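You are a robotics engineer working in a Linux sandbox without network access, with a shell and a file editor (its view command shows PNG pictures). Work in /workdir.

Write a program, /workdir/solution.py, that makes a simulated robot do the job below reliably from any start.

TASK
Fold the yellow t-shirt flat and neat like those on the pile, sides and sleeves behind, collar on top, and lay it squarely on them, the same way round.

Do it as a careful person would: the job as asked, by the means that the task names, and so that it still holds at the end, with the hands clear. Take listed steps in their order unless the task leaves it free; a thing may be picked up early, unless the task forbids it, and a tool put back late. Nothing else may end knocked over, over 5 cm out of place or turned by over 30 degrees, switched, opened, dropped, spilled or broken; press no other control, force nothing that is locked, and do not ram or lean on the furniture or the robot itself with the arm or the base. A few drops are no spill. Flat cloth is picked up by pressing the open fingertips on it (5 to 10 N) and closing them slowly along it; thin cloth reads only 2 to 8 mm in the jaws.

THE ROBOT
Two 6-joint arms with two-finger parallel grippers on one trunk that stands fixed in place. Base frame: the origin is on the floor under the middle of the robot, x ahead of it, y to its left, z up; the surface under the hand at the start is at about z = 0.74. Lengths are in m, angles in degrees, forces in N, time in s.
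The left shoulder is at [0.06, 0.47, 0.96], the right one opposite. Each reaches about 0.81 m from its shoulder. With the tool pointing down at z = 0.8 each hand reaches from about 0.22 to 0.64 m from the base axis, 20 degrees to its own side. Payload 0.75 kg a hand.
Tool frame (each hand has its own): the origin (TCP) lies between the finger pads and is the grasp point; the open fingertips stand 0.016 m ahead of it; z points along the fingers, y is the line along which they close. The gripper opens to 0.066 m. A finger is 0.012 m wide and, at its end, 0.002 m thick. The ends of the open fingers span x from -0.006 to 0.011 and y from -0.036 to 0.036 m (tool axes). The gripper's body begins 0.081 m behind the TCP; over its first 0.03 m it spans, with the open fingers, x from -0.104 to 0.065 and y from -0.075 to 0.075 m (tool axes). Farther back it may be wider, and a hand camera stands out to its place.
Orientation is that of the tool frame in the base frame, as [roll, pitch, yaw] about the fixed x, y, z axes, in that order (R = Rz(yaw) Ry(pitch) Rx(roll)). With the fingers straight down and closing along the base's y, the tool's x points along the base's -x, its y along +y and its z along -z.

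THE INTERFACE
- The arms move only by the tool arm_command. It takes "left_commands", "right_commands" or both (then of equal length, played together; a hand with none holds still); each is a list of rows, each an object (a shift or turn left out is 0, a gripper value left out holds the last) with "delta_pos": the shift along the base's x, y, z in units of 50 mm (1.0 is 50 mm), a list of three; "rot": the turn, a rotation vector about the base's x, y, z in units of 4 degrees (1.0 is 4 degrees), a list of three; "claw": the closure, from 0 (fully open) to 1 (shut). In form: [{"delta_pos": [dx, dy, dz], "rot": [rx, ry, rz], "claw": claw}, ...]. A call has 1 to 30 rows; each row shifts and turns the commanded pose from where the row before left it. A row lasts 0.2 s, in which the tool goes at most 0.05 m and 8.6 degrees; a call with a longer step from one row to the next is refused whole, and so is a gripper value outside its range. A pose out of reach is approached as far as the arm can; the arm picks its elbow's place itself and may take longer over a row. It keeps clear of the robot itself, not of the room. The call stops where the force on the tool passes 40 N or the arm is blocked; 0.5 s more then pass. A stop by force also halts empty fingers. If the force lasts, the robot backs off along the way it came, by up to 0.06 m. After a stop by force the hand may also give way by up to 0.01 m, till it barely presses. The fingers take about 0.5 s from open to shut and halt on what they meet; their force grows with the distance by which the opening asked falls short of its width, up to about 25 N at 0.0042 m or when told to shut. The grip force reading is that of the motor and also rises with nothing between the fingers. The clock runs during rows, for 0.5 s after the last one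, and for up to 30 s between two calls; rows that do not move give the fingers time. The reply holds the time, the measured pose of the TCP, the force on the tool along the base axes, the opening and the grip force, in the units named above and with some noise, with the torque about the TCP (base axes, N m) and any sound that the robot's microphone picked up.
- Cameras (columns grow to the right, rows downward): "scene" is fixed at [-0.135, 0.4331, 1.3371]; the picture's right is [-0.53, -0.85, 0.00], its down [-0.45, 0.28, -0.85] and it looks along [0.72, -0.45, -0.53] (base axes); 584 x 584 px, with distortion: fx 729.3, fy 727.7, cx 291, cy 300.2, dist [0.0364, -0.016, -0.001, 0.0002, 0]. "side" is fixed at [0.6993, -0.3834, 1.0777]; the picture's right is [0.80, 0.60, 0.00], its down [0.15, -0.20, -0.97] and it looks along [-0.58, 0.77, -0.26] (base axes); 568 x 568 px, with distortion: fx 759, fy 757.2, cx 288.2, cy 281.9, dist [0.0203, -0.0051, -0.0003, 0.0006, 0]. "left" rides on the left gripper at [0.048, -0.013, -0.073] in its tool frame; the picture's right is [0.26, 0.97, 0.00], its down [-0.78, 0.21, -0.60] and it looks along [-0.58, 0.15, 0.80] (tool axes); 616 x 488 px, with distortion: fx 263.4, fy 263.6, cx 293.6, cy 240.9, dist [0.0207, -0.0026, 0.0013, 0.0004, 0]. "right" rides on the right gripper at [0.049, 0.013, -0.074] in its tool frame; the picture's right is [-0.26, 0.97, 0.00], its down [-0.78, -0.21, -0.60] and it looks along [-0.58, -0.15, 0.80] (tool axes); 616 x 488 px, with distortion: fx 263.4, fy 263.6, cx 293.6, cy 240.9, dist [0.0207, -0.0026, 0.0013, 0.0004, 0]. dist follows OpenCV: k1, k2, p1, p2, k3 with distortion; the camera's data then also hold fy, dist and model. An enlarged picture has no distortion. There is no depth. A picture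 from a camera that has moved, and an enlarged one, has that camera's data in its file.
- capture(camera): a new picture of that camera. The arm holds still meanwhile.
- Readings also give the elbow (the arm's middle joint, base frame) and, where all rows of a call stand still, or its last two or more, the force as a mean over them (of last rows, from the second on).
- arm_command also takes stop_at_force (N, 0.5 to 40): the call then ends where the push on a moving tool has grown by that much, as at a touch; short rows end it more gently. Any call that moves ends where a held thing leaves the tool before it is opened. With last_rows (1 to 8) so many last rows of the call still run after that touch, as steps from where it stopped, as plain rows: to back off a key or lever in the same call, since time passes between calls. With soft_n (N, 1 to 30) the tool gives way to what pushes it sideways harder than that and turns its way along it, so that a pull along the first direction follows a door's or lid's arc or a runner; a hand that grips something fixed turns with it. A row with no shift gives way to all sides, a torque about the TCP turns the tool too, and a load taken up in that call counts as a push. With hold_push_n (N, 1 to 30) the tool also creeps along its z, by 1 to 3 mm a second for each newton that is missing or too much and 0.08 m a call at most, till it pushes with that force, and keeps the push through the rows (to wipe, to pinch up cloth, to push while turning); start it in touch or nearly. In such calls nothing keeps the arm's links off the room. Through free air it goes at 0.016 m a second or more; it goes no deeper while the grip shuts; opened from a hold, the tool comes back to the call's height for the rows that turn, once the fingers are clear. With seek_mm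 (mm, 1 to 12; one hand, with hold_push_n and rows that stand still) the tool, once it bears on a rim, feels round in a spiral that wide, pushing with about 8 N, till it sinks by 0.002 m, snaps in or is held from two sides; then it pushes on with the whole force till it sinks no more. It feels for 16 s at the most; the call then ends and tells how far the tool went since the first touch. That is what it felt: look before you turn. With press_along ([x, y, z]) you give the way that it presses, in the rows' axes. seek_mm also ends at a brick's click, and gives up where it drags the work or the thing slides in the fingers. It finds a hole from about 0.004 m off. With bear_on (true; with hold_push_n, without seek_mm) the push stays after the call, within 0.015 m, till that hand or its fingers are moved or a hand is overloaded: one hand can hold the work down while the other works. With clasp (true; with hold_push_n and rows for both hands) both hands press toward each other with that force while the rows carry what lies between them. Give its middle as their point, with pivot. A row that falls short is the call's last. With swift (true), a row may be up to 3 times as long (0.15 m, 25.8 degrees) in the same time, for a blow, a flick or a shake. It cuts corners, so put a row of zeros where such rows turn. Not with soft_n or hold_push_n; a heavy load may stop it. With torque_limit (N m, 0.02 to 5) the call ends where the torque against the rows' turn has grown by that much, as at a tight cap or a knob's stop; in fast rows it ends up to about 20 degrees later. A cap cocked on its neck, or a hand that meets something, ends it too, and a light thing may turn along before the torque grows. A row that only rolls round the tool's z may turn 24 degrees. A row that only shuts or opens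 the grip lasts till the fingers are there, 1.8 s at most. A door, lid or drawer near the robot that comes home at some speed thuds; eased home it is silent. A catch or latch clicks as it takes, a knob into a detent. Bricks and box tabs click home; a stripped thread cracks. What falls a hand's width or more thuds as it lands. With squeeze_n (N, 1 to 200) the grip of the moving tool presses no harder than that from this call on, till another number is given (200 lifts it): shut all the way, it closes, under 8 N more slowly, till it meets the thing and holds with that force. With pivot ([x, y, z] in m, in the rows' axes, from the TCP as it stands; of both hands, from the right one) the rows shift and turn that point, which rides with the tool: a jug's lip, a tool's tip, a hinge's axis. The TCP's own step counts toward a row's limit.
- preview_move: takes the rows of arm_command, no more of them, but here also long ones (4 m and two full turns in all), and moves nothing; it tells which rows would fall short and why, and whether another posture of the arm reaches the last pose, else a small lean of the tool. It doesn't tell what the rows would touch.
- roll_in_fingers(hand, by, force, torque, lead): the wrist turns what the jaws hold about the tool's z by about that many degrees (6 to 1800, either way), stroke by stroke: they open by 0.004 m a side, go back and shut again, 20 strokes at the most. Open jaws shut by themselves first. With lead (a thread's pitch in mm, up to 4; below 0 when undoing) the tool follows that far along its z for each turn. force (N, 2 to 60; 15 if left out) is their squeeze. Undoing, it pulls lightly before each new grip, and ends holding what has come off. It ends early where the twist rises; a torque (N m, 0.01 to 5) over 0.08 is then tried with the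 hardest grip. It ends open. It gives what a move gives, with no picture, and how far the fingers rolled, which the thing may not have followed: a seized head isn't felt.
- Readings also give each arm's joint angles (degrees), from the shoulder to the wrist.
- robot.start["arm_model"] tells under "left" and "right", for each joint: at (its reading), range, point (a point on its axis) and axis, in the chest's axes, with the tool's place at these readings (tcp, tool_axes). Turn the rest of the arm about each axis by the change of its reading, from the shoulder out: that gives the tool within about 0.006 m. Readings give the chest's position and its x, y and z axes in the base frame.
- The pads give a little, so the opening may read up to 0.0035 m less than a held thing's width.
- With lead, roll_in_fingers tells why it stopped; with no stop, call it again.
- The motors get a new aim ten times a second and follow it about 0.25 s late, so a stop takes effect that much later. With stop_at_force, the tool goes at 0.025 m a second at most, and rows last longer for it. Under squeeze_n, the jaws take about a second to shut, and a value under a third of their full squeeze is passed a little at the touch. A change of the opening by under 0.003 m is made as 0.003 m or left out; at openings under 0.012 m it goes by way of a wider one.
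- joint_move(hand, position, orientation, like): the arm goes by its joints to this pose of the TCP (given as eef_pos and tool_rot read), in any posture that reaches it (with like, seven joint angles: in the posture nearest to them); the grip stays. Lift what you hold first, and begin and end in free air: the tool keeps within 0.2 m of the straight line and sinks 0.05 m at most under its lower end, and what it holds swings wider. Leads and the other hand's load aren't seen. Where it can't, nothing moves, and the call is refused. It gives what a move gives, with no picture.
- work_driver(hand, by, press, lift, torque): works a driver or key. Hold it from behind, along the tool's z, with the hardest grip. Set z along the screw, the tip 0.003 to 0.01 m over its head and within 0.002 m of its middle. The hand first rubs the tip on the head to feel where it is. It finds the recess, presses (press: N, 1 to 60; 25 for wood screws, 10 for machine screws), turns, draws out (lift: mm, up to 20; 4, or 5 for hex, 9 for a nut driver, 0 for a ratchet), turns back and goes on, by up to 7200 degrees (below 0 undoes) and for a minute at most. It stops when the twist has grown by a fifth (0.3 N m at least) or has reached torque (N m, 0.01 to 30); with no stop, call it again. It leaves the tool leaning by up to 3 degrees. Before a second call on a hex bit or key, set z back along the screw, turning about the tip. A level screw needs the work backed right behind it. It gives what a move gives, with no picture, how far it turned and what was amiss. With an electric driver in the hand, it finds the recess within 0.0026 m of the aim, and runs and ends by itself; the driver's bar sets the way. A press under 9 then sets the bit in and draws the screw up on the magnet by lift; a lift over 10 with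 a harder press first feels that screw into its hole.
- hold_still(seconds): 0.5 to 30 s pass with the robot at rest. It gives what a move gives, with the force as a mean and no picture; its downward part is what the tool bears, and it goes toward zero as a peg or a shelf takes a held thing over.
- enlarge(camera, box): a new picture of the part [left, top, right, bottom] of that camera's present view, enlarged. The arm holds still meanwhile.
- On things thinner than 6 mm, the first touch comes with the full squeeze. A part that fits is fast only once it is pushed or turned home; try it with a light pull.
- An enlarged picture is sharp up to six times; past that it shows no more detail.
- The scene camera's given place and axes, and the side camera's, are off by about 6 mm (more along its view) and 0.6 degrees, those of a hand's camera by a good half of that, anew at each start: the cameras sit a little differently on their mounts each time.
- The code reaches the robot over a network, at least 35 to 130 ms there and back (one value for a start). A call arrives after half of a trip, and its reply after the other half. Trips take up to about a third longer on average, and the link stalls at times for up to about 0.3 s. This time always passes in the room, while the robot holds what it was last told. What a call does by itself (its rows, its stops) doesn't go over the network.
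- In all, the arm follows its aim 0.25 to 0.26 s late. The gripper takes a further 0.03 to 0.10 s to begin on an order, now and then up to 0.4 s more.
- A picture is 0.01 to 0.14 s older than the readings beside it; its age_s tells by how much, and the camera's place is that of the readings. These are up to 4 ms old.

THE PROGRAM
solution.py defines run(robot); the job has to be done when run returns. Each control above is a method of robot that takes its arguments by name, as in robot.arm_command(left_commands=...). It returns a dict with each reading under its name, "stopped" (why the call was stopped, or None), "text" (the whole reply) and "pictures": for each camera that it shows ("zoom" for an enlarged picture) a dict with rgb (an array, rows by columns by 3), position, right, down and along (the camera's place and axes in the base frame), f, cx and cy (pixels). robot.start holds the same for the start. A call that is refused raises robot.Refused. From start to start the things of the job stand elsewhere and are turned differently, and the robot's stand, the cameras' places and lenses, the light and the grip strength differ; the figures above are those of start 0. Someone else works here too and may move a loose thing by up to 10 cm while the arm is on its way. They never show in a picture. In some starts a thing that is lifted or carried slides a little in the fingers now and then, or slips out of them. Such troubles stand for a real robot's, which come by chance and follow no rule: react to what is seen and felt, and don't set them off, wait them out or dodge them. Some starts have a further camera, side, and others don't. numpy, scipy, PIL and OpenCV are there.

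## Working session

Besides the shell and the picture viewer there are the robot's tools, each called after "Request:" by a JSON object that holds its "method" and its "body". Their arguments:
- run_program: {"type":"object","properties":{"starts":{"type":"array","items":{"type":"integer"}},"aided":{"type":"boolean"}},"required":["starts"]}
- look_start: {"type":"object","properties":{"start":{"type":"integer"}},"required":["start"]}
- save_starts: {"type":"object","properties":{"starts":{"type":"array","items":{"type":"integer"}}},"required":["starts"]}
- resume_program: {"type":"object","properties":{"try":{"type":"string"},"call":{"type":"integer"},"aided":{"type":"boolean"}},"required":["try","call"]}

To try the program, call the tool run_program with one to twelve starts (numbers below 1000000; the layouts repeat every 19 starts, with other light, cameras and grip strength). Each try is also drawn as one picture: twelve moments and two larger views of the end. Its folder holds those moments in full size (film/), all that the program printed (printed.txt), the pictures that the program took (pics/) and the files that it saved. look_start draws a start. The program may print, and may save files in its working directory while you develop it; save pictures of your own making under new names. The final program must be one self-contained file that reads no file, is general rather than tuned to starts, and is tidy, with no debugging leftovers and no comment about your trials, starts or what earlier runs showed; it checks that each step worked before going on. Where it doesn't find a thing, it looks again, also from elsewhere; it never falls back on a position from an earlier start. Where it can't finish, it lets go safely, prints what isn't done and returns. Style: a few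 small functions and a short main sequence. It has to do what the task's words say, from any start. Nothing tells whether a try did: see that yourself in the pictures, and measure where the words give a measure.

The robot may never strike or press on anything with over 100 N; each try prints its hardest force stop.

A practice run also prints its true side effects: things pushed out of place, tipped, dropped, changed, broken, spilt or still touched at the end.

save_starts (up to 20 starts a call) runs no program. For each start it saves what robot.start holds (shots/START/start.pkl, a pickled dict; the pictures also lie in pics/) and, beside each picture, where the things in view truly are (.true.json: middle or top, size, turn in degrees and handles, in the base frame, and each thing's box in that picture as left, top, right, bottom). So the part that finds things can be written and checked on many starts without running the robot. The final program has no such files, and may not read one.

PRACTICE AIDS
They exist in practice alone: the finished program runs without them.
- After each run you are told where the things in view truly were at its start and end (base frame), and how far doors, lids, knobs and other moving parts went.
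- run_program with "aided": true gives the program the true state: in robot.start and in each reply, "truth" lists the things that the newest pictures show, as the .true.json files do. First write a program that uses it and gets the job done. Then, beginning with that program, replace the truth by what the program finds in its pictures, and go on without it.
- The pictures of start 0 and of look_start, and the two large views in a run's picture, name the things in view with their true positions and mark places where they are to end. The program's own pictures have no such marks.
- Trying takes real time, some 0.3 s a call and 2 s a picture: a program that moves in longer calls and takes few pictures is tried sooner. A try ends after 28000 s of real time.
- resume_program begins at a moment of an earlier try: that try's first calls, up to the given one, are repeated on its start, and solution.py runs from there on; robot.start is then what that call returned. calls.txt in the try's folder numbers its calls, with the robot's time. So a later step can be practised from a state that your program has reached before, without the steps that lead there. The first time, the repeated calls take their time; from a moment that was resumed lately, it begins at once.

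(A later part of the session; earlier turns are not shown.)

```bash
cd /workdir; cat src/a_base.py
```

```text
"""Fold the yellow t-shirt like those on the pile and lay it on them.

Both hands lift the shirt across its middle and lay it down with the hem behind. They then lift it along
its right fold line and lay it on the pile in a zigzag, which puts both sides and sleeves behind. The left
hand doesn't reach the pile, so the pile is slid toward the middle for this and slid back afterwards.
All collars are taken to point roughly away from the robot.

Lengths are in m and angles in degrees. On a shirt, u runs from the hem to the collar and v to the left.
A pose is a place for the fingertips with a yaw and a lean; a key gives a pose for each hand that moves.
"""
import contextlib

import cv2
import numpy as np
from scipy.optimize import least_squares
from scipy.spatial.transform import Rotation as Rot

HANDS = ("left", "right")
SIDE = {"left": 1, "right": -1}
SHOULDER = {"left": np.array([0.06, 0.47, 0.96]), "right": np.array([0.06, -0.47, 0.96])}
TABLE = 0.74
TIP = 0.016                         # fingertips ahead of the TCP
WRIST, WRIST_REACH = 0.216, 0.58    # the wrist behind the fingertips, and at most from the shoulder
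OPEN, EMPTY, FIRM = 0.066, 0.0012, 0.0026   # openings: wide, shut on nothing, shut on enough cloth
DOWN = [0, 0, -1]

HALF_OUTLINE = np.array([(0, 0.166), (0.261, 0.166), (0.246, 0.203), (0.341, 0.262), (0.398, 0.168),
                         (0.439, 0.064), (0.450, 0.056), (0.439, 0.033), (0.435, 0)])
OUTLINE = np.vstack([HALF_OUTLINE, HALF_OUTLINE[-2::-1] * [1, -1]])
LENGTH = 0.45
MIDDLE, FOLD = 0.216, 0.09          # the u of the fold across and the v of the side folds
PILE_SIZE, PILE_HEIGHT = np.array([0.229, 0.189]), 0.042
HEIGHTS = {"open": 0.003, "halved": 0.005, "red": 0.036, "folded": 0.056}   # of each outline over the table

BURNT = np.log(256)                 # the brightness over which a colour is burnt out
CELL, MAP_CORNER, MAP_SHAPE = 0.002, np.array([0.1, -0.8]), (400, 750)      # the map of the table
FINGERS = [[(-1.3, 0.18), (-0.36, -0.22), (-0.2, -0.12), (-0.37, 1), (-1.3, 1)],
           [(0.25, -0.4), (1.3, -0.43), (1.3, 1), (0.78, 1), (0.25, -0.19)]]   # in the right camera's view


class Failed(Exception):
    """A step can't be done."""


class Interrupted(Exception):
    """A step went wrong in a way that a fresh start may mend."""


def unit(heading):
    return np.array([np.cos(np.radians(heading)), np.sin(np.radians(heading))])


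class Frame:
    """A place and a heading on the table."""

    def __init__(self, origin, heading):
        self.origin, self.heading = np.array(origin[:2], float), heading
        self.axes = np.array([unit(heading), unit(heading + 90)])

    def at(self, u, v, height=0.0):
        return np.r_[self.origin + np.array([u, v]) @ self.axes, TABLE + height]

    def local(self, points):
        return (np.asarray(points)[..., :2] - self.origin) @ self.axes.T

    def shifted(self, u, v, turn=0):
        return Frame(self.at(u, v), self.heading + turn)

    def near(self, other, within):
        """Whether x, y and heading all differ by less than is given."""
        return all(np.abs(np.r_[self.origin - other.origin, self.heading - other.heading]) < within)


# ---------------------------------------------------------------- moving

def pose(point, yaw, lean=(0, 0)):
    """Fingertips at a point, pointing down, turned by yaw and leaning by so many degrees toward x and y."""
    return np.r_[point, yaw, lean].astype(float)


def rotation(p):
    return Rot.from_rotvec([p[5], -p[4], 0], degrees=True) * Rot.from_euler("yz", [180, p[3]], degrees=True)


def in_reach(hand, p, way=None):
    """The pose, leaning away from the shoulder (along a way, if given) as far as the arm needs."""
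    out = p[:2] - SHOULDER[hand][:2]
    way = out / np.linalg.norm(out) if way is None else way * np.sign(way @ out)
    p = p.copy()
    for _ in range(70):
        if np.linalg.norm(p[:3] - WRIST * rotation(p).apply([0, 0, 1]) - SHOULDER[hand]) <= WRIST_REACH:
            break
        p[4:] += way
    return p


def raised(key, by):
    return {h: p + [0, 0, by, 0, 0, 0] for h, p in key.items()}


def split_long(rows):
    """The same rows, each split where one hand's is longer than a row may be."""
    out = {h: [] for h in rows}
    for both in zip(*rows.values()):
        parts = 1 + int(max(max(np.linalg.norm(r["delta_pos"]), np.linalg.norm(r["rot"]) / 2.1) for r in both))
        for h, r in zip(rows, both):
            out[h] += [{**r, **{k: [x / parts for x in r[k]] for k in ("delta_pos", "rot")}}] * parts
    return out


class Arms:
    """Moves the hands through true poses, allowing for what their readings are off by."""

    def __init__(self, robot):
        self.robot, self.now = robot, robot.start
        self.model = robot.start["arm_model"]
        self.error = {h: np.zeros(10) for h in HANDS}   # four joint angles, TCP shift, camera shift
        self.aim, self.pose = {}, {}                    # last commanded, in the readings' terms and in true ones
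        self.settle(HANDS)

    def axes(self, hand):
        """Present axes of the joints that turn the arm, bend it, roll the forearm and roll the tool."""
        turn, axes, model = Rot.identity(), [], self.model[hand]
        for axis, at, angle in zip(model["axis"], model["at"], self.now[hand + "_joint angles"]):
            axes.append(turn.apply(axis))
            turn = Rot.from_rotvec(axes[-1] * (angle - at), degrees=True) * turn
        return np.array(axes)[[0, 1, 4, 6]]

    def place(self, hand):
        """Where the fingertips are."""
        turn = Rot.from_euler("xyz", self.now[hand + "_tool_rot"], degrees=True)
        turn = Rot.from_rotvec(self.error[hand][:4] @ self.axes(hand)) * turn
        return self.now[hand + "_eef_pos"] + self.error[hand][4:7] + turn.apply([0, 0, TIP])

    def width(self, hand):
        return self.now[hand + "_grip_width"]

    def settle(self, hands):
        """Go on from where the hands are read to be."""
        for h in hands:
            turn = Rot.from_euler("xyz", self.now[h + "_tool_rot"], degrees=True)
            x, y, z = turn.apply([0, 0, 1])
            p = pose(self.place(h), 0, unit(np.degrees(np.arctan2(y, x))) * np.degrees(np.arccos(min(-z, 1))))
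            yaw = (rotation(p).inv() * turn).as_rotvec(degrees=True)[2]
            last = self.pose[h][3] if h in self.pose else 0
            p[3] = last + (180 - yaw - last) % 360 - 180
            self.aim[h], self.pose[h] = (np.array(self.now[h + "_eef_pos"]), turn), p

    def send(self, rows, **options):
        self.now = self.robot.arm_command(**{h + "_commands": r for h, r in rows.items()}, **options)
        if self.now["stopped"]:
            self.settle(rows)
            raise Interrupted(self.now["stopped"])
        return self.now["text"]

    def row(self, hand, p, opening):
        """The command that leads from the last pose to this one."""
        place = p[:3] - rotation(p).apply([0, 0, TIP]) - self.error[hand][4:7]
        turn = Rot.from_rotvec(-self.error[hand][:4] @ self.axes(hand)) * rotation(p)
        (last_place, last_turn), self.aim[hand], self.pose[hand] = self.aim[hand], (place, turn), p
        shift, spin = place - last_place, (turn * last_turn.inv()).as_rotvec(degrees=True)
        return {"delta_pos": (shift / 0.05).tolist(), "rot": (spin / 4).tolist(),
                **({} if opening is None else {"claw": 1 - opening / OPEN})}

    def move(self, *keys, step=0.045, opening=None, **options):
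        """Go through keys, by at most a step in each row."""
        rows = {h: [] for h in keys[0]}
        for key in keys:
            ends = {h: (self.pose[h], in_reach(h, p)) for h, p in key.items()}
            count = max(int(max(np.linalg.norm((b - a)[:3]) / step, np.linalg.norm((b - a)[3:]) / 7)) + 1
                        for a, b in ends.values())
            for h, (a, b) in ends.items():
                rows[h] += [self.row(h, a + (b - a) * (i + 1) / count, opening) for i in range(count)]
        rows = split_long(rows)
        replies = [self.send({h: r[i:i + 30] for h, r in rows.items()}, **options)
                   for i in range(0, max(map(len, rows.values())), 30)]
        if "out of reach" in "".join(replies):
            self.settle(rows)

    def follow(self, *keys, axes, **options):
        """Go through keys, making up along each axis for that share of how far the soft joints now lag."""
        lag = {h: np.r_[np.clip(self.pose[h][:3] - self.place(h), -0.015, 0.015) * axes, 0, 0, 0] for h in keys[0]}
        self.move(*[{h: p + lag[h] for h, p in key.items()} for key in keys], **options)

    def trim(self, key):
        """Make up for what the soft joints leave sideways between the hands and their poses."""
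        for _ in range(2):
            miss = {h: (p[:3] - self.place(h)) * (1, 1, 0) for h, p in key.items()}
            if max(np.linalg.norm(m) for m in miss.values()) < 0.002:
                break
            self.move({h: self.pose[h] + np.r_[m, 0, 0, 0] for h, m in miss.items()})

    def press(self, hands, force, row=None, count=1):
        self.send({h: [row or {}] * count for h in hands}, hold_push_n=force, press_along=DOWN)
        self.level(hands)

    def level(self, hands):
        """Go on from the height that pressing has led to."""
        for h in hands:
            self.aim[h][0][2] = self.now[h + "_eef_pos"][2]
            self.pose[h][2] = self.place(h)[2]

    def touch(self, hands, force):
        """Creep down till the fingers bear on what is under them."""
        for count in (4, 2, 2, 2, 2):
            before = {h: self.place(h)[2] for h in hands}
            self.press(hands, force, count=count)
            if all(before[h] - self.place(h)[2] < 0.0015 and self.now[h + "_wrist_force"][2] > force for h in hands):
                break


# ---------------------------------------------------------------- seeing

def log_colours(rgb):
    """Logarithms of red, green and blue; where the table's red is burnt out, it is guessed from the other two."""
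    r, g, b = cv2.split(np.log(cv2.GaussianBlur(rgb.astype(np.float32), (0, 0), 0.8) + 6))
    brown = (r - g > 0.05) & (g < BURNT) & (0.2 < g - b) & (g - b < 0.7)
    if (r[brown] > BURNT).sum() > 0.1 * brown.sum():
        bluer = np.median((g - b)[brown]) - (g - b)
        guess = g + np.interp(bluer, [-0.25, -0.12, 0.07, 0.12], [0, 0.35, 0.35, 0.8])
        r = np.where((r > BURNT) & (g < BURNT), np.maximum(r, guess), r)
    return r, g, b


def sort_colours(rgb, fingers):
    """For each thing looked for, a picture that is 1 on it, -1 on what lies round it and near 0 elsewhere."""
    r, g, b = log_colours(rgb)
    yellow = (g - b > 0.45) & (g - b - 1.4 * (r - g) > 0.25)
    washed_out = (yellow | (g > BURNT) & (g - b > 0.2)).astype(np.uint8)        # yellow, where wider than wood grain
    yellow |= cv2.morphologyEx(washed_out, cv2.MORPH_OPEN, np.ones((35, 35), np.uint8)) == 1
    red = (r - g > 0.5) & (r - 2 * g + b > 0.35)
    teal = g - r > 0.35
    wood = (g - b > 0.14) & (r - g > 0.12) & (r > np.log(45)) & ~yellow & ~red
    signs = {"yellow": (yellow, wood | teal), "red": (red, wood | teal), "folded": (yellow, wood | teal | red)}
    return {name: np.select([own, fingers == 1, around], [1, 0, -1], -0.05).astype(np.float32)
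            for name, (own, around) in signs.items()}


def blobs(mask):
    """The mask without its specks, and the outlines of what is left."""
    mask = cv2.morphologyEx(mask.astype(np.uint8), cv2.MORPH_OPEN, np.ones((3, 3), np.uint8))
    return mask, cv2.findContours(mask, cv2.RETR_EXTERNAL, cv2.CHAIN_APPROX_NONE)[0]


class View:
    """A hand camera's picture, sorted by colour, with the readings that go with it."""

    def __init__(self, arms, hand):
        self.hand, self.axes, self.tcp = hand, arms.axes(hand), np.array(arms.now[hand + "_eef_pos"])
        picture = arms.robot.capture(camera=hand)["pictures"][hand]
        self.position = np.array(picture["position"])
        self.frame = np.array([picture[k] for k in ("right", "down", "along")])
        self.lens = np.array([[picture["f"], 0, picture["cx"]],
                              [0, picture.get("fy", picture["f"]), picture["cy"]], [0, 0, 1]])
        self.dist = np.array(picture.get("dist", np.zeros(5)), float)
        fingers = np.zeros(picture["rgb"].shape[:2], np.uint8)
        for finger in FINGERS:
            corners = np.array(finger) * [-SIDE[hand], 1] * picture["f"] + self.lens[:2, 2]
            cv2.fillPoly(fingers, [corners.astype(np.int32)], 1)
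        self.seen = sort_colours(picture["rgb"], fingers)

    def camera(self, error):
        """The camera's true place and axes."""
        turn = Rot.from_rotvec(error[:4] @ self.axes)
        place = self.tcp + error[4:7] + turn.apply(self.position - self.tcp + error[7:] @ self.frame)
        return place, turn.apply(self.frame)

    def edge_rays(self):
        """Rays, in the camera's axes, to where yellow cloth borders on the table."""
        pixels = [np.zeros((0, 2))]
        for line in (c[:, 0].astype(float) for c in blobs(self.seen["yellow"] == 1)[1] if cv2.contourArea(c) > 200):
            out = (np.roll(line, -3, 0) - np.roll(line, 3, 0))[:, ::-1] * [-1, 1]
            out /= np.linalg.norm(out, axis=1, keepdims=True) + 1e-9
            col, row = np.round(line + 5 * out).astype(int).T + 6
            pixels.append((line + 0.5 * out)[np.pad(self.seen["yellow"] == -1, 6)[row, col]])
        pixels = np.vstack(pixels)[::6]
        if not len(pixels):
            return np.zeros((0, 3))
        return np.c_[cv2.undistortPoints(pixels[:, None], self.lens, self.dist)[:, 0], np.ones(len(pixels))]

    def votes(self, error, colour, height):
        """A map of the plane at this height: above 0 where it shows the colour, below where it doesn't."""
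        place, frame = self.camera(error)
        x, y = (np.indices(MAP_SHAPE, np.float32).T * CELL + (MAP_CORNER - place[:2]).astype(np.float32)).T
        drop = TABLE + height - place[2]
        right, down, along = (a[0] * x + a[1] * y + a[2] * drop for a in frame)
        a, b = right / np.maximum(along, 1e-3), down / np.maximum(along, 1e-3)
        r2 = np.minimum(a * a + b * b, 4)
        bulge = 1 + self.dist[0] * r2 + self.dist[1] * r2 * r2
        col, row = (np.clip(c * bulge * self.lens[i, i] + self.lens[i, 2], -9, 9999).astype(np.float32)
                    for i, c in enumerate((a, b)))
        steepness = drop ** 2 / (drop ** 2 + x * x + y * y)
        return cv2.remap(self.seen[colour], col, row, cv2.INTER_LINEAR) * steepness ** 4


class Patch:
    """The largest patch of a colour in some views, as seen from above."""

    def __init__(self, arms, views, colour, height):
        self.colour, self.height = colour, height
        votes = self.votes(arms, views)
        mask, lines = blobs(votes > 0)
        line = max(lines, key=cv2.contourArea, default=np.zeros((1, 1, 2), np.int32))
        filled = cv2.drawContours(np.zeros_like(mask), [line], -1, 1, cv2.FILLED)
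        self.centre = np.argwhere(filled).mean(0) * CELL + MAP_CORNER
        self.mask, self.clear = mask & filled, (votes < 0).astype(np.uint8) & (1 - filled)
        sure = cv2.dilate(self.clear, np.ones((7, 7), np.uint8))[line[:, 0, 1], line[:, 0, 0]] > 0
        self.edge = line[sure, 0, ::-1] * CELL + MAP_CORNER
        self.area = filled.sum() * CELL ** 2
        self.whole = self.area > 0.015 and sure.mean() > 0.85

    def votes(self, arms, views):
        return sum(view.votes(arms.error[view.hand], self.colour, self.height) for view in views)

    def moved(self, arms, views):
        """Whether newer views show the patch's edge elsewhere."""
        votes = self.votes(arms, views)
        inside, beside = (cv2.erode(m, np.ones((13, 13), np.uint8)) == 1 for m in (self.mask, self.clear))
        return (inside & (votes < -0.1) | beside & (votes > 0.1)).sum() * CELL ** 2 > 0.0006


def outside(points):
    """How far each point (u, v) lies outside the open shirt's outline."""
    corners = OUTLINE @ [1, 1j]
    sides, off = np.roll(corners, -1) - corners, (points @ [1, 1j])[:, None] - corners
    distance = abs(off - np.clip((off / sides).real, 0, 1) * sides).min(1)
    encircled = abs(np.angle((off - sides) * off.conj()).sum(1)) > np.pi
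    return np.where(encircled, -distance, distance)


def fit_shirt(patch, headings, halved=False):
    """The shirt's frame (at the hem's middle, were it open), with the u of its near end and its misfit."""
    points = patch.edge[::3]

    def misfit(x):
        uv = Frame(x, x[2]).local(points)
        return np.maximum(outside(uv), x[3] - uv[:, 0]) if halved else outside(uv)

    def fit(heading):
        guess = Frame(patch.centre, heading)
        x = np.r_[guess.at(guess.local(points)[:, 0].max() - LENGTH, 0)[:2], heading, halved * LENGTH / 2]
        for soft in (0.01, 0.003):
            found = least_squares(misfit, x, x_scale=[0.01, 0.01, 2, 0.01], loss="cauchy", f_scale=soft, max_nfev=40)
            x = found.x
        return found

    x = min(map(fit, headings), key=lambda found: found.cost).x
    shirt = Frame(x, x[2])
    shirt.end, shirt.misfit = x[3], np.percentile(np.abs(misfit(x)), 80)
    return shirt


def outside_box(middle, size, points):
    """How far each point lies outside a rectangle."""
    return (np.abs(middle.local(points)) - size / 2).max(1)


def fit_box(patch, heading):
    """The frame (at its middle) and size of the rectangle round a patch, square to its sides."""
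    def misfit(x):
        return outside_box(Frame(x, x[2]), x[3:], patch.edge[::2])

    def bounds(heading):
        low, high = np.percentile(Frame((0, 0), heading).local(patch.edge), [0.5, 99.5], axis=0)
        return np.r_[Frame((0, 0), heading).at(*(low + high) / 2)[:2], heading, high - low]

    x = min((bounds(heading + turn) for turn in range(-45, 45, 2)), key=lambda x: x[3] * x[4])
    x = bounds(least_squares(misfit, x, x_scale=[0.01, 0.01, 2, 0.01, 0.01], loss="cauchy", f_scale=0.003).x[2])
    box = Frame(x, x[2])
    box.size = x[3:]
    return box


def calibrate(arms, shirt, views):
    """What each hand's readings are off by, from views of the shirt lying open."""
    spread = np.tile(np.r_[np.radians([1.5, 1.5, 2.5, 2.5]), [0.003] * 3, 0.003, 0.003, 0.007], 2)
    seen = [(view, view.edge_rays()) for view in views]

    def errors(x):
        return dict(zip(HANDS, (x[:20] * spread).reshape(2, 10)))

    def cost(x, soft):
        frame, off = shirt.shifted(x[20] / 100, x[21] / 100, x[22]), []
        for view, rays in seen:
            place, axes = view.camera(errors(x)[view.hand])
            rays = rays @ axes
            ahead = rays * ((TABLE + HEIGHTS["open"] - place[2]) / np.minimum(rays[:, 2:], -0.05))
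            off.append(outside(frame.local(place + ahead)) / np.linalg.norm(ahead, axis=1) / 0.012)
        off = np.concatenate(off)
        return np.r_[off / (1 + (off / soft) ** 2) ** 0.25, x[:20], x[20:] / 20]

    x = np.zeros(23)
    for soft in (3, 0.4):
        x = least_squares(cost, x, args=(soft,), max_nfev=8).x
    return errors(x)
```

```bash
cd /workdir; cat src/b_steps.py
```

```text
# ---------------------------------------------------------------- looking

SHIRT_LANES = {"left": 0.2, "right": -0.1}
REST = {"left": pose((0.36, 0.3, 1.05), -20), "right": pose((0.36, -0.4, 1.05), 20)}


def look(arms, key):
    arms.move(key, key, opening=OPEN)
    return [View(arms, h) for h in key]


def scan(arms, lanes):
    """Views from three stops along a lane (its y) for each hand named."""
    stops = [(0.33, -12), (0.40, -3), (0.47, 6)]
    if np.mean([arms.pose[h][0] for h in lanes]) > 0.4:
        stops.reverse()
    return [view for x, lean in stops
            for view in look(arms, {h: pose((x, y, 1.095), -20 * SIDE[h], (lean, 0)) for h, y in lanes.items()})]


def find(arms, colour, height, lanes):
    """The patch of a colour and the views of it; looks from other lanes where it isn't seen whole."""
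    views = []
    for shift in (0, -0.08, 0.08):
        views += scan(arms, {h: y + shift for h, y in lanes.items()})
        patch = Patch(arms, views, colour, height)
        if patch.whole:
            return patch, views
    raise Interrupted("the %s t-shirt isn't in full view" % colour)


def find_open_shirt(arms):
    """Measure the shirt as it lies open, and with it the hands' own errors."""
    patch, views = find(arms, "yellow", HEIGHTS["open"], SHIRT_LANES)
    views += look(arms, {h: pose((0.42, 0.07 + 0.23 * side, 1.07), -80 * side, (2, -10 * side))
                         for h, side in SIDE.items()})
    shirt, known = fit_shirt(patch, range(-60, 61, 30)), arms.error
    arms.error = calibrate(arms, shirt, views)
    patch = Patch(arms, views, "yellow", HEIGHTS["open"])
    shirt = fit_shirt(patch, [shirt.heading]) if patch.whole else None
    note("open", shirt=shirt, misfit=shirt.misfit, patch=patch)
    if not shirt or shirt.misfit > 0.012:
        arms.error = known
        raise Interrupted("the yellow t-shirt doesn't lie open and flat")
    return shirt, patch


def find_halved_shirt(arms):
    patch, _ = find(arms, "yellow", HEIGHTS["halved"], SHIRT_LANES)
    shirt = fit_shirt(patch, range(-100, 21, 20), halved=True)
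    note("half", shirt=shirt, fold=shirt.end, misfit=shirt.misfit, area=patch.area, patch=patch)
    if patch.area < 0.06 or shirt.misfit > 0.04 or abs(shirt.end - MIDDLE) > 0.04:
        raise Interrupted("the yellow t-shirt doesn't lie flat and folded in half")
    return shirt, patch


class Pile:
    """The pile's frame, kept up to date from pictures of the shirt on its top."""

    def __init__(self, arms):
        self.arms, self.colour = arms, "red"
        self.offset = (0, 0, 0)     # of the pile from the shirt on its top
        self.home = None            # where it lay before it was first pushed
        self.frame = self.top = self.patch = None

    def measure(self):
        lane = min(self.frame.origin[1], -0.1) if self.frame else REST["right"][1]
        self.patch, _ = find(self.arms, self.colour, HEIGHTS[self.colour], {"right": lane})
        self.top = fit_box(self.patch, self.frame.heading if self.frame else 0)
        note("pile" if self.colour == "red" else "result", shirt=self.top, length=self.top.size[0], width=self.top.size[1], patch=self.patch)
        if self.colour == "red" and np.abs(self.top.size - PILE_SIZE).max() > 0.03:
            raise Interrupted("the pile's outline isn't clear")
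        self.frame = self.top.shifted(*self.offset)

    def covered(self):
        """Go by the yellow shirt from now on; returns how far its corners lie off the pile's edges."""
        frame, self.colour = self.frame, "folded"
        self.measure()
        self.frame, self.offset = frame, (*self.top.local(frame.origin), frame.heading - self.top.heading)
        corners = [self.top.at(*self.top.size * (u, v)) for u in (-0.5, 0.5) for v in (-0.5, 0.5)]
        note("offset", at=frame.local(self.top.origin), turn=self.top.heading - frame.heading, corners=np.abs(frame.local(corners)) - PILE_SIZE / 2)
        return np.abs(np.abs(frame.local(corners)) - PILE_SIZE / 2).max()


# ---------------------------------------------------------------- handling cloth

def approach(arms, key, patch, opening):
    """Bring the fingertips just over their places, if the patch still lies where it was seen."""
    if patch.moved(arms, look(arms, raised(key, 0.08))):
        raise Interrupted("the %s t-shirt has been moved" % patch.colour)
    arms.follow(raised(key, 0.012), axes=(0, 0, 0.5), step=0.025, opening=opening)
    arms.trim(key)


def pinch(arms, key, patch, opening):
    """Press the open fingertips on the cloth and shut them; a hand that gets too little tries again."""
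    approach(arms, key, patch, opening)
    empty = key
    for force in (8, 9, 10):
        arms.touch(empty, force)
        arms.press(empty, force, {"claw": 1})
        note("pinch", widths=[arms.width(h) for h in key], miss=[arms.place(h) - key[h][:3] for h in key])
        empty = {h: p for h, p in key.items() if arms.width(h) < FIRM}
        if not empty:
            return
        arms.move(*[raised(empty, by) for by in (0.002, 0.002, 0.025, 0.012)], opening=opening + 0.005)
    raise Interrupted("the fingers missed the cloth")


def carry(arms, *keys, step=0.03):
    """Go through keys and check that both hands still hold the cloth."""
    arms.move(*keys, step=step)
    if min(map(arms.width, HANDS)) < EMPTY:
        raise Interrupted("the cloth slipped from the fingers")


def let_go(arms, hands, opening, away):
    """Open a little, then draw the fingers out up and away."""
    start = {h: arms.pose[h] for h in hands}
    arms.move({h: p + np.r_[0.2 * away, 0, 0, 0, 0] for h, p in start.items()}, step=0.0015, opening=opening)
    arms.move(*[{h: p + np.r_[away, up, 0, 0, 0] for h, p in start.items()} for up in (0.04, 0.1)], step=0.025)


def withdraw(arms):
    """Put down what is held, and bring both hands up and to rest."""
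    holding = [h for h in HANDS if EMPTY < arms.width(h) < 0.015]
    if holding:
        arms.move({h: raised(arms.pose, min(TABLE + 0.07 - arms.pose[h][2], 0))[h] for h in holding}, step=0.03)
        let_go(arms, holding, 0.03, np.zeros(2))
    arms.move({h: raised(arms.pose, max(TABLE + 0.2 - arms.pose[h][2], 0))[h] for h in HANDS}, REST, opening=OPEN)


def drag(arms, patch, start, goal, handles):
    """Turn and shift the cloth under both hands, which keep it taut; a short way back smooths it again."""
    shift, turn = goal.origin - start.origin, goal.heading - start.heading

    def key(part, heights):
        frame, taut = Frame(start.origin + part * shift, start.heading + part * turn), 1 + 0.03 * min(1, 4 * part)
        return {h: pose(frame.at(*taut * np.array(handles[h]), heights[h]), frame.heading + 20) for h in HANDS}

    approach(arms, key(0, dict.fromkeys(HANDS, patch.height)), patch, 0.03)
    arms.touch(HANDS, 5)
    heights = {h: arms.pose[h][2] - TABLE for h in HANDS}
    count = int(max(abs(turn) / 4, np.linalg.norm(shift) / 0.02)) + 2
    parts = np.r_[np.linspace(0, 1.14, count)[1:], np.linspace(1.14, 0.99, 5)[1:]]
    arms.move(*[key(part, heights) for part in parts], hold_push_n=5, press_along=DOWN)
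    arms.level(HANDS)
    arms.move(raised(arms.pose, 0.1))


# ---------------------------------------------------------------- sliding the pile
# A push goes ahead (1, -1, i or -i, as u + iv) so far, along an arc on which the pile turns (radians).

PUSH_LEAN = 14


def push_spot(ahead, far, turn):
    """Where on the pile's edge a push has to bear, as u + iv."""
    half = np.where(np.real(ahead) != 0, *PILE_SIZE) / 2
    return -ahead * (half + 0.009j * turn / (far + 1e-9))


def rate_pushes(pile, goal, within, aheads, fars, turns):
    """The cost of each of many runs of pushes, and whether the right hand reaches its first one."""
    place, heading = complex(*pile.frame.origin), np.radians(pile.frame.heading)
    rightmost, cost, by_right = min(place.imag, goal.origin[1], -0.52) - 0.02, 0, []
    least_lean = -10 if pile.colour == "red" else 10

    def wrists(lean):
        back = WRIST * np.sin(np.radians(lean))
        return np.array([at + (spot - (back + gap) * ahead) * np.exp(1j * angle)
                         for at, angle, gap in ((*start, 0.04), (place, heading, 0))])

    def reach(hand, lean):
        return abs(wrists(lean) - complex(*SHOULDER[hand][:2]))

    for ahead, far, turn in zip(aheads, fars, turns):
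        spot, start = push_spot(ahead, far, turn), (place, heading)
        place, heading = place + far * ahead * np.exp(1j * (heading + turn / 2)), heading + turn
        longest = WRIST_REACH - 0.015 * bool(by_right)
        left, strain = reach("left", 36).max(0) < longest, np.maximum(reach("left", 21).max(0) - longest, 0)
        right = (reach("right", least_lean).max(0) < longest) & (reach("right", PUSH_LEAN).min(0) > 0.16)
        free = ((wrists(25).real.min(0) > 0.18 + 0.07 * abs(ahead.imag)) & (place.real > 0.31)
                & (rightmost < place.imag) & (place.imag < -0.08) & (abs(heading) < 0.8))
        effort = 3 + 3 * far + abs(turn) + abs(ahead.real) + 300 * strain * ~right
        cost = cost + (far > 0) * (effort + 1e6 * ~(free & (left | right)))
        by_right.append(right)
    misses = [place.real - goal.origin[0], place.imag - goal.origin[1], np.degrees(heading) - goal.heading]
    cost += sum(2 * (miss / most) ** 2 + 6 * (miss / most) ** 4 for miss, most in zip(misses, within))
    return cost, by_right[0]


def plan_push(pile, goal, within):
    """The hand for and the first of up to three pushes that bring the pile to a goal, bred from random ones."""
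    rng, shape = np.random.default_rng(0), (3, 40000)
    aheads, bends = rng.choice([1j, -1j, 1, -1], shape, p=[0.4, 0.4, 0.1, 0.1]), rng.uniform(-1, 1, shape)
    fars = rng.uniform(0.02, 0.35, shape) * (rng.random(shape) < [[1], [0.8], [0.4]])
    best = np.arange(shape[1])
    for spread in (0, 0.25, 0.15, 0.08, 0.04):
        aheads, fars, bends = aheads[:, best], fars[:, best], bends[:, best]
        fars = np.clip(fars * np.exp(spread * rng.normal(size=shape)), 0.02 * (fars > 0), 0.35)
        bends = np.clip(bends + spread * rng.normal(size=shape), -1, 1)
        turns = bends * fars * np.where(aheads.real == 0, 1, 0.5) * [[5], [4.2], [4.2]]
        cost, by_right = rate_pushes(pile, goal, within, aheads, fars, turns)
        best = np.tile(np.argsort(cost)[:1000], 40)
    i = best[0]
    note("plan", cost=cost[i], arcs=[[a.real, a.imag, f, np.degrees(t)] for a, f, t in zip(aheads[:, i], fars[:, i], turns[:, i]) if f])
    if cost[i] > 1e6:
        raise Failed("no hand reaches the pile to slide it")
    return "right" if by_right[i] else "left", aheads[0, i], fars[0, i], turns[0, i]


def arc(frame, ahead, far, turn):
    """The frames that a push leads through."""
    count, frames = int(far / 0.015) + 1, [frame]
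    step = far * ahead / count / np.sinc(turn / 2 / np.pi) * np.exp(0.5j * turn / count)
    for _ in range(count):
        frames.append(frames[-1].shifted(step.real, step.imag, np.degrees(turn) / count))
    return frames


def feel_table(arms, hand):
    """Touch the table; returns the height at which the fingers glide just clear of it."""
    arms.touch([hand], 6)
    note("z0", z=arms.place(hand)[2] - TABLE)
    if arms.place(hand)[2] - TABLE > 0.029:
        raise Interrupted("the fingers don't get down to the table")
    return max(arms.place(hand)[2] - TABLE + 0.006, 0.005)


def push(arms, pile, hand, ahead, far, turn):
    """Push the pile by the foot of one edge with the open fingers."""
    spot, frames, lean = push_spot(ahead, far, turn), arc(pile.frame, ahead, far, turn), PUSH_LEAN

    def key(frame, gap, height):
        at, yaw = spot - gap * ahead, frame.heading + 90 * ahead.imag
        way = np.array([ahead.real, ahead.imag]) @ frame.axes
        return {hand: in_reach(hand, pose(frame.at(at.real, at.imag, height), yaw, lean * way), way)}

    if hand == "left":
        lean = max(lean, np.linalg.norm(key(frames[-1], 0, 0)[hand][4:]))
        arms.move({"right": REST["right"]})
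    note("push", hand=SIDE[hand], ahead=[ahead.real, ahead.imag], far=far, aside=0, turn=np.degrees(turn), goal=frames[-1])
    approach(arms, key(frames[0], 0.04, 0.002), pile.patch, OPEN)
    glide = feel_table(arms, hand)
    arms.move(key(frames[0], 0.04, glide + 0.025), key(frames[0], 0.035, glide + 0.01))
    arms.follow(key(frames[0], 0.016, glide), axes=(0.5, 0.5, 0.5))
    pile.home = pile.home or pile.frame
    for i in range(0, len(frames), 3):
        height, high = arms.pose[hand][2] - TABLE, arms.place(hand)[2] - TABLE - glide
        note("z", z=high + glide, lag=height - high - glide, f=np.round(arms.now[hand + "_wrist_force"]))
        if high > 0.006 and i > 0:      # fingers that sink while they push jam the pile: back off to sink
            arms.move(key(frames[i - 1], 0.022, height))
            height -= high
            arms.move(key(frames[i - 1], 0.022, height))
        heights = np.linspace(height, height + max(-0.8 * high, 0.0005), 4)[1:]
        pile.frame = frames[i:i + 3][-1]
        arms.follow(*[key(frame, 0, z) for frame, z in zip(frames[i:i + 3], heights)], axes=(0.5, 0.5, 0))
    note("pushed", miss=arms.place(hand) - key(frames[-1], 0, 0)[hand][:3], lean=np.linalg.norm(arms.pose[hand][4:]))
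    arms.follow(key(frames[-1], 0.035, glide + 0.01), key(frames[-1], 0.04, 0.12), axes=(0, 0, 1))
    if hand == "left":
        arms.move({"left": REST["left"]})


def slide_pile(arms, pile, goal, within):
    """Push and measure the pile till it lies near a goal."""
    for tries in range(7):
        if pile.frame.near(goal, np.multiply(within, 1 + 0.1 * max(tries - 3, 0))):
            return
        push(arms, pile, *plan_push(pile, goal, within))
        pile.measure()
    if not pile.frame.near(goal, np.multiply(within, 1.4)):
        raise Failed("the pile won't slide to its place")


# ---------------------------------------------------------------- the steps

HALVED = Frame((0.33, 0.1), 0)      # the middle of the fold across, once it is made
TURNED = Frame((0.45, 0.16), -85)   # the middle of the halved shirt, when its right fold line is picked up


def fold_in_half(arms):
    """Lift the shirt across its middle and lay it down toward the robot, with the hem behind."""
    shirt, patch = find_open_shirt(arms)

    def key(frame, u, height, tip=0, half=0.152, way=0):
        return {h: in_reach(h, pose(frame.at(u, side * half, height), frame.heading - 90 * side,
                                    np.array([tip, -8 * side]) @ frame.axes), frame.axes[way])
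                for h, side in SIDE.items()}

    # Reaching leans the hands sideways here, so that both fingertips bear on the cloth.
    pinch(arms, key(shirt, MIDDLE, HEIGHTS["open"], half=0.15, way=1), patch, 0.045)
    carry(arms, key(shirt, MIDDLE + 0.03, 0.13), step=0.02)
    carry(arms, key(HALVED, 0.24, 0.27), step=0.02)
    note("hang1", widths=[arms.width(h) for h in HANDS], z=[arms.place(h)[2] for h in HANDS])
    carry(arms, *[key(HALVED, u, z, 10) for u, z in ((0.22, 0.205), (0.13, 0.155), (0.03, 0.05), (0, 0.012))])
    note("laid", widths=[arms.width(h) for h in HANDS])
    let_go(arms, HANDS, 0.025, -0.012 * HALVED.axes[0])


def turn_shirt(arms, within=(0.03, 0.025, 12)):
    """Slide the halved shirt round till both hands reach its right fold line and the pile has room."""
    for _ in range(4):
        shirt, patch = find_halved_shirt(arms)
        middle = shirt.shifted(0.33, 0)
        if middle.near(TURNED, within):
            return shirt, patch
        drag(arms, patch, middle, TURNED, {"left": (-0.06, 0.11), "right": (0.04, -0.11)})
    raise Failed("the yellow t-shirt won't slide round")


def fetch_pile(arms, pile):
    """Slide the pile to where both hands reach over it."""
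    arms.move(REST)
    pile.measure()
    goal = Frame((np.clip((pile.home or pile.frame).origin[0] - 0.04, 0.39, 0.42), -0.12), -18)
    slide_pile(arms, pile, goal, (0.03, 0.018, 13))


def left_hand_offset(arms, pile):
    """How far (u, v) the left hand, at the end of its reach, sees the pile off the right hand's measure."""
    top = pile.top
    low = in_reach("left", pose(top.at(-0.094, -0.01, PILE_HEIGHT + 0.03), top.heading, np.array([14, 15]) @ top.axes))
    arms.move({"right": REST["right"]})
    views = look(arms, {"left": low + np.r_[-0.04 * top.axes[0], 0.09, 0, 0, 0]})
    arms.move({"left": REST["left"]})
    edge = Patch(arms, views, "red", HEIGHTS["red"]).edge
    if len(edge) < 60:
        raise Interrupted("the left hand doesn't see the pile")
    found = least_squares(lambda x: outside_box(top.shifted(*x), top.size, edge), np.zeros(3),
                          x_scale=[0.01, 0.01, 2], loss="cauchy", f_scale=0.003)
    note("leftsees", fit=found.x, n=len(edge))
    if np.abs(found.x[:2]).max() > 0.045:
        raise Interrupted("the pile has been moved")
    return np.clip(found.x[:2], [-0.018, -0.03], [0.01, 0.03])


def fold_onto_pile(arms, pile):
    """Lift the shirt by its right fold line, lay its left side on the pile and bring the rest back over it."""
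    fetch_pile(arms, pile)
    ahead, aside = left_hand_offset(arms, pile)
    shirt, patch = turn_shirt(arms, (0.045, 0.04, 18))
    ends = {"left": shirt.end + 0.02, "right": min(0.39, 2 * shirt.end - 0.03)}     # the right hand holds the hem too
    top = pile.frame.shifted(0.012 + 0.8 * ahead, 0.001, -3.3).shifted(-PILE_SIZE[0] / 2 - shirt.end, 0)
    between = Frame((shirt.at(0.3, 0) + top.at(0.3, 0)) / 2, (shirt.heading + top.heading) / 2).shifted(-0.3, 0)

    def key(frame, v, height, tip=0, skew=0, taut=0.002, way=None):
        return {h: in_reach(h, pose(frame.at(u - SIDE[h] * taut, v + skew * (h == "left"), height), frame.heading,
                                    np.array([4 + 10 * SIDE[h], tip]) @ frame.axes), way) for h, u in ends.items()}

    def over(v, height, tip=0, skew=0):
        return key(top, v, PILE_HEIGHT + height, tip, skew + aside)

    pinch(arms, key(shirt, -FOLD - 0.007, HEIGHTS["halved"], skew=0.012, taut=0, way=shirt.axes[0]), patch, 0.05)
    carry(arms, key(shirt, 0.03 - FOLD, 0.15), key(shirt, -0.04, 0.25), key(between, 0, 0.385), over(-0.08, 0.35),
          step=0.04)
    note("hang2", widths=[arms.width(h) for h in HANDS], miss=[arms.place(h) - arms.pose[h][:3] for h in HANDS], lean=[np.linalg.norm(arms.pose[h][4:]) for h in HANDS])
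    # The stiff folded end leads on a shallow slope, so that it trails on the pile and doesn't buckle.
    carry(arms, over(-0.078, 0.335), over(-0.034, 0.278, skew=0.008), over(0.02, 0.25, skew=0.016),
          over(0.119, 0.19, skew=0.037))
    carry(arms, over(0.06, 0.125, tip=10), over(0.01, 0.075, tip=15), over(-0.053, 0.048, tip=15))
    arms.follow(over(-0.07, 0.02, tip=15, skew=-0.009), axes=(0.7, 0.7, 0.7), step=0.02)
    note("on pile", widths=[arms.width(h) for h in HANDS], lean=[arms.pose[h][4:] @ top.axes.T for h in HANDS])
    let_go(arms, HANDS, 0.03, -0.015 * top.axes[1])
    arms.move({"left": REST["left"]})


def pat_flat(arms, pile):
    """Pat the folded end flat and check that the shirt lies squarely on the pile."""
    pile.covered()
    u, heading = 0.016 - pile.top.size[0] / 2, pile.top.heading
    arms.move(*[{"right": pose(pile.top.at(u, v, PILE_HEIGHT + 0.004 + up), heading)}
                for v in (0.048, 0.02, -0.015, -0.048) for up in (0.05, 0.01, 0, 0, 0.04, 0.07)])
    if pile.covered() > 0.025:
        raise Failed("the yellow t-shirt doesn't lie squarely on the pile")


def return_pile(arms, pile):
    """Slide the pile back to where it lay and take the hands away."""
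    if pile.home:
        pile.measure()
        slide_pile(arms, pile, pile.home, (0.025, 0.025, 15))
    withdraw(arms)


def attempt(step, arms, *things):
    """Do a step, letting go and starting it afresh where it is interrupted; tells whether it got done."""
    for _ in range(4):
        try:
            step(arms, *things)
            return True
        except (Failed, Interrupted, arms.robot.Refused) as error:
            why = error
            note("again: %s" % error)
        with contextlib.suppress(Interrupted, arms.robot.Refused):
            arms.settle(HANDS)
            withdraw(arms)
        if isinstance(why, Failed):
            break
    print("Not done: %s (%s)." % (step.__name__.replace("_", " "), why))
    return False


def run(robot):
    arms = Arms(robot)
    pile = Pile(arms)
    folded = (attempt(fold_in_half, arms)
              and attempt(turn_shirt, arms)
              and attempt(fold_onto_pile, arms, pile)
              and attempt(pat_flat, arms, pile))
    attempt(return_pile, arms, pile)
    if not folded:
        print("Not done: the yellow t-shirt doesn't lie neatly folded on the pile.")
```

```bash
cd /workdir; ls runs | tail -8; ls runs/067 | head -20; for d in runs/067/*/; do echo $d; grep -E "pinch|half|again|open" $d/printed.txt | cut -c1-200; done
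```

```text
067_start163
067_start182
067_start201
067_start30
067_start49
067_start581
067_start68
067_start87
runs/067/*/ls: cannot access 'runs/067': No such file or directory
grep: runs/067/*//printed.txt: No such file or directory
```

```bash
cd /workdir; cat dev/first.py; cat dev/top.py; cat src/p1.py; cat src/v1.py; cat src/z_dev.py
```

```text
# usage: first.py run tag idx size cols  -> montage of the idx-th map with the tag
import sys,glob,cv2,numpy as np
run,tag,idx,size,c=sys.argv[1],sys.argv[2],int(sys.argv[3]),int(sys.argv[4]),int(sys.argv[5]); I=[]
for r in sorted(glob.glob('/workdir/runs/'+run+'_*'),key=lambda p:int(p.split('start')[1])):
    fs=sorted(glob.glob(r+'/*'+tag+'*.*g'))
    if not fs or idx>=len(fs): continue
    im=cv2.resize(cv2.imread(fs[idx]),(size,size),interpolation=cv2.INTER_AREA); cv2.putText(im,r.split('start')[1],(3,16),0,0.6,(0,255,0),2); I.append(im)
I+=[I[0]*0]*(-len(I)%c)
cv2.imwrite('/workdir/pics/m.png',np.vstack([np.hstack(I[i:i+c]) for i in range(0,len(I),c)]))
"""Top views of the end state of unaided runs, from the last right-hand pictures."""
import sys,glob,json,cv2,numpy as np,runpy
g=runpy.run_path('/workdir/src/a_base.py')
def warp(f,c,h,z,half=0.16,n=400):
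    j=json.load(open(f[:-4]+'.json')); im=cv2.imread(f)
    t=np.linspace(half,-half,n); U,V=np.meshgrid(t,t,indexing='ij'); a=np.radians(h)
    P=np.stack([c[0]+U*np.cos(a)-V*np.sin(a),c[1]+U*np.sin(a)+V*np.cos(a),np.full_like(U,z)],-1)-j['position']
    x,y,w=(P@np.array(j[k]) for k in('right','down','along')); x/=w;y/=w; r2=x*x+y*y; d=j.get('dist',[0,0]); b=1+d[0]*r2+d[1]*r2*r2
    return cv2.remap(im,(x*b*j['f']+j['cx']).astype(np.float32),(y*b*j.get('fy',j['f'])+j['cy']).astype(np.float32),cv2.INTER_CUBIC)
def box(im):
    y=g['sort_colours'](im[:,:,::-1],np.zeros(im.shape[:2],np.uint8))['folded']==1
    line=max(g['blobs'](y)[1],key=cv2.contourArea); return cv2.minAreaRect(line),line
T=[]
for r in sorted(glob.glob('/workdir/runs/'+sys.argv[1]+'_*')):
    fs=sorted(glob.glob(r+'/pics/*_right.png'))[-3:]; fs.sort(key=lambda f:json.load(open(f[:-4]+'.json'))['position'][0]); f=fs[int(sys.argv[2])]
    j=json.load(open(f[:-4]+'.json')); c=np.array([0.45,j['position'][1]]); h=0; z=0.794
    for half in (0.3,0.2):
        (px,py),_,ang=box(warp(f,c,h,z,half))[0]; s=2*half/399; a=np.radians(h); u,v=half-py*s,half-px*s
        c=c+[u*np.cos(a)-v*np.sin(a),u*np.sin(a)+v*np.cos(a)]; h-=(ang+45)%90-45
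    im=warp(f,c,h,z); (_,size,ang),line=box(im); size=sorted(np.array(size)*0.32/399*1000)[::-1]
    fill=cv2.contourArea(line)*(0.32/399*1000)**2/size[0]/size[1]
    cv2.putText(im,'%s %.0fx%.0f fill %.2f'%(r.split('start')[1],*size,fill),(4,18),0,0.6,(0,255,0),2); T.append(im)
while len(T)%4: T.append(T[0]*0)
cv2.imwrite('/workdir/pics/m.png',np.vstack([np.hstack(T[i:i+4]) for i in range(0,len(T),4)]))

def dev_run(robot):
    arms = Arms(robot)
    fold_in_half(arms)
    find_halved_shirt(arms)
def variants(n):
    return dict(force=8)
SNAP=()


# ================================================================ dev hooks
import time, pickle, traceback
np.set_printoptions(precision=4, suppress=True, linewidth=200)
V = {}
STARTS = {(-0.135, 0.433, 1.337): 0, (0.104, -0.346, 1.463): 1, (0.295, 0.436, 1.262): 2, (0.626, 0.333, 1.431): 3, (0.745, -0.169, 1.359): 4, (0.698, 0.015, 1.47): 5, (0.296, 0.51, 1.328): 6, (-0.202, 0.481, 1.74): 7, (0.699, -0.052, 1.463): 8, (-0.073, 0.449, 1.241): 9, (0.745, 0.256, 1.363): 10, (0.75, 0.187, 1.454): 11, (0.647, 0.498, 1.273): 12, (0.768, 0.128, 1.384): 13, (-0.015, 0.282, 1.442): 14, (0.724, 0.203, 1.372): 15, (-0.164, -0.468, 1.236): 16, (0.592, 0.421, 1.353): 17, (0.786, 0.131, 1.397): 18, (-0.153, 0.357, 1.328): 19, (0.739, 0.252, 1.375): 20, (0.647, 0.19, 1.41): 21, (0.741, -0.275, 1.35): 22, (0.729, -0.186, 1.401): 23, (0.671, -0.462, 1.378): 24, (0.709, -0.184, 1.435): 25, (0.696, 0.234, 1.448): 26, (0.739, -0.128, 1.428): 27, (0.63, 0.427, 1.291): 28, (0.698, -0.374, 1.247): 29, (0.63, -0.318, 1.339): 30, (0.32, 0.558, 1.271): 31, (0.763, 0.085, 1.392): 32, (0.61, -0.315, 1.464): 33, (0.697, 0.106, 1.44): 34, (-0.019, -0.347, 1.444): 35, (-0.086, 0.422, 1.265): 36, (0.638, 0.364, 1.422): 37, (0.087, -0.34, 1.39): 38, (0.276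, -0.512, 1.329): 126, (0.761, -0.182, 1.4): 127, (-0.026, -0.636, 1.697): 90, (0.706, 0.035, 1.47): 115, (-0.024, -0.432, 1.448): 59, (0.636, 0.302, 1.433): 39, (0.564, -0.549, 1.238): 41, (-0.066, -0.418, 1.395): 97, (0.653, 0.25, 1.445): 131, (-0.066, -0.528, 1.247): 62, (0.656, -0.307, 1.419): 120, (0.738, -0.387, 1.235): 123, (-0.013, -0.401, 1.423): 110, (0.564, 0.45, 1.394): 132, (-0.023, -0.423, 1.468): 111, (0.029, -0.404, 1.436): 112, (-0.014, -0.383, 1.369): 117, (0.735, -0.49, 1.273): 116, (0.739, 0.095, 1.435): 61, (0.706, 0.284, 1.497): 76, (0.783, -0.009, 1.41): 75, (0.6, 0.476, 1.256): 128, (0.707, 0.038, 1.466): 74, (0.675, -0.239, 1.462): 72, (0.013, 0.341, 1.432): 52, (0.231, -0.706, 1.258): 129, (0.688, 0.347, 1.257): 92, (0.734, -0.037, 1.437): 64, (-0.169, 0.444, 1.268): 133, (0.732, 0.415, 1.316): 46, (0.77, -0.311, 1.288): 56, (0.701, 0.414, 1.278): 70, (0.63, -0.443, 1.266): 47, (0.774, 0.452, 1.38): 125, (0.713, -0.318, 1.291): 121, (0.662, -0.378, 1.392): 63, (-0.005, -0.297, 1.421): 85, (0.732, -0.255, 1.336): 118, (-0.073, 0.431, 1.351): 57, (-0.035, 0.361, 1.418): 48, (-0.136, -0.409, 1.309): 54, (0.77, -0.202, 1.374): 113, (-0.068, 0.271, 1.44): 124, (-0.12, -0.402, 1.276): 50, (0.745, 0.233, 1.313): 88, (0.605, -0.439, 1.363): 60, (0.72, -0.08, 1.449): 119, (-0.075, 0.448, 1.327): 84, (-0.1, 0.331, 1.392): 114, (-0.053, 0.408, 1.449): 42, (0.713, 0.35, 1.399): 67, (0.761, 0.291, 1.425): 87, (0.645, 0.425, 1.508): 99, (0.088, 0.225, 1.463): 130, (0.649, 0.509, 1.258): 58, (0.73, 0.127, 1.443): 122, (0.7, 0.425, 1.373): 105, (0.744, 0.198, 1.335): 44}
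_log = open('log.txt', 'w')
_print = print
def print(*a):
    _print(*a, file=_log, flush=True)
    if str(a[0]).startswith('Not done'): _print(*a)
DEV = {'n': 0, 'calls': 0, 'short': []}
_vi, _pi, _ai, _send = View.__init__, Patch.__init__, Arms.__init__, Arms.send
class Spy:
    def __init__(s, robot): s.robot = robot; s.start = robot.start; s.Refused = robot.Refused
    def __getattr__(s, k):
        f = getattr(s.robot, k)
        def g(**kw):
            r = f(**kw); DEV['calls'] += 1; DEV['last'] = r
            if 'truth' in r and r['truth']: DEV['truth'] = r['truth']
            if k == 'arm_command':
                for l in r['text'].split('\n'):
                    if l.strip() and not l.startswith(('t:', 'left_', 'right_', 'chest', 'left joints', 'right joints', 'pictures', 'truth', 'stops so far')): print('   NOTE', l.split(' (the readings')[0][:160], '#%d' % DEV['calls'], [np.round(r[h + '_eef_pos'], 3).tolist() for h in HANDS if h + '_commands' in kw])
            return r
        return g
def _view(s, arms, hand):
    _vi(s, arms, hand); s.rgb = DEV['last']['pictures'][hand]['rgb']
def _patch(s, arms, views, colour, height):
    _pi(s, arms, views, colour, height); s.views = views
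def _arms(s, robot):
    _ai(s, Spy(robot)); DEV['arms'] = s
View.__init__, Patch.__init__, Arms.__init__ = _view, _patch, _arms
def ortho(patch, frame, half, res=0.001):
    arms = DEV['arms']; u, v = np.meshgrid(np.arange(half, -half, -res), np.arange(half, -half, -res), indexing='ij')
    X = np.dstack([frame.origin + np.dstack([u, v]) @ frame.axes, u * 0 + TABLE + patch.height])
    acc = np.zeros(u.shape + (3,)); W = np.zeros(u.shape) + 1e-12
    for w in patch.views:
        place, F = w.camera(arms.error[w.hand]); d = X - place; c = d @ F.T; a = c[..., :2] / np.maximum(c[..., 2:], 1e-3)
        r2 = np.minimum((a * a).sum(2), 4)[..., None]; px = np.clip(a * (1 + w.dist[0] * r2 + w.dist[1] * r2 * r2) * w.lens[[0, 1], [0, 1]] + w.lens[:2, 2], -9, 9999).astype(np.float32)
        ok = cv2.erode(((abs(w.seen['folded']) == 1) | (w.rgb.max(2) > 90)).astype(np.uint8), np.ones((3, 3)))
        k = cv2.remap(ok.astype(np.float32), px, None, cv2.INTER_LINEAR) ** 8 * (d[..., 2] ** 2 / (d * d).sum(2)) ** 24
        acc += k[..., None] * cv2.remap(w.rgb, px, None, cv2.INTER_CUBIC); W += k
    return (acc / W[..., None]).clip(0, 255).astype(np.uint8)[:, :, ::-1].copy()
def fmt(v):
    if isinstance(v, Frame): return '(%.3f %.3f %.1f)' % (*v.origin, v.heading)
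    if isinstance(v, dict): return fmt(list(v.values()))
    return str(np.round(np.array(v, float), 4).tolist()).replace(' ', '')
SNAP = ('hem up', 'hem over', 'parcel up', 'above pile', 'pile mid', 'on pile')
def note(tag, patch=None, **k):
    arms = DEV['arms']; DEV['n'] += 1
    print('#%d t%.0f %s:' % (DEV['calls'], arms.now['t'], tag), *['%s=%s' % (a, fmt(b)) for a, b in k.items()])
    if tag == 'open': print('   ERR', fmt(arms.error))
    if tag == 'offset' and 'truth' in DEV: print('   FULL', [t for t in DEV['truth'] if 'yellow' in t['name']])
    if patch is not None:
        small = tag in ('pile', 'parcel', 'result'); half, res = (0.16, 0.0008) if small else (0.3, 0.0015)
        f = Frame(patch.centre, k['shirt'].heading + (180 if tag == 'parcel' else 0)); im = ortho(patch, f, half, res)
        for q in ((half - f.local(patch.edge[::3])) / res).astype(int):
            if 0 <= q.min() and q.max() < len(im): im[q[0], q[1]] = (255, 255, 0)
        cv2.imwrite('map_%02d_%s.png' % (DEV['n'], tag.replace(' ', '_')), im)
    if tag in SNAP:
        for cam in ('scene', 'side'):
            if cam in arms.robot.start['pictures']: cv2.imwrite('cam_%s_%02d_%s.jpg' % (cam, DEV['n'], tag.replace(' ', '_')), arms.robot.capture(camera=cam)['pictures'][cam]['rgb'][:, :, ::-1])
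    if tag in HAND_SNAP:
        for cam in HANDS: cv2.imwrite('cam_%s_%02d_%s.jpg' % (cam, DEV['n'], tag.replace(' ', '_')), arms.robot.capture(camera=cam)['pictures'][cam]['rgb'][30:330, 150:450, ::-1])
    for t in DEV.get('truth', []):
        if 'yellow' in t['name'] and (patch is not None and patch.colour != 'red' or tag in SNAP): print('   TRUE', fmt(t['own_corners'][:2]), 'gap %.3f' % np.linalg.norm(np.subtract(*t['own_corners'][:2])), 'sl', fmt(t['own_corners'][2:]), 'neck', fmt(t['neck']), 'top', t['top_z'])
    if tag in ('pile', 'result'): print('   PILE', [(t['centre'][:2], t['yaw'] + 90) for t in DEV.get('truth', []) if 'folded' in t['name']])
HAND_SNAP = ()
_run = run
def run(robot):
    t0 = time.time()
    try: DEV['start'] = STARTS.get(tuple(round(float(x), 3) for x in robot.start['pictures']['scene']['position']))
    except Exception: DEV['start'] = None
    if 'variants' in globals(): V.update(variants(DEV['start']))
    print('V', V)
    try: (dev_run if 'dev_run' in globals() else _run)(robot)
    except Exception as e: print(traceback.format_exc()[-1500:]); _print('EXC', repr(e)[:100])
    print('wall %.0f' % (time.time() - t0))
```

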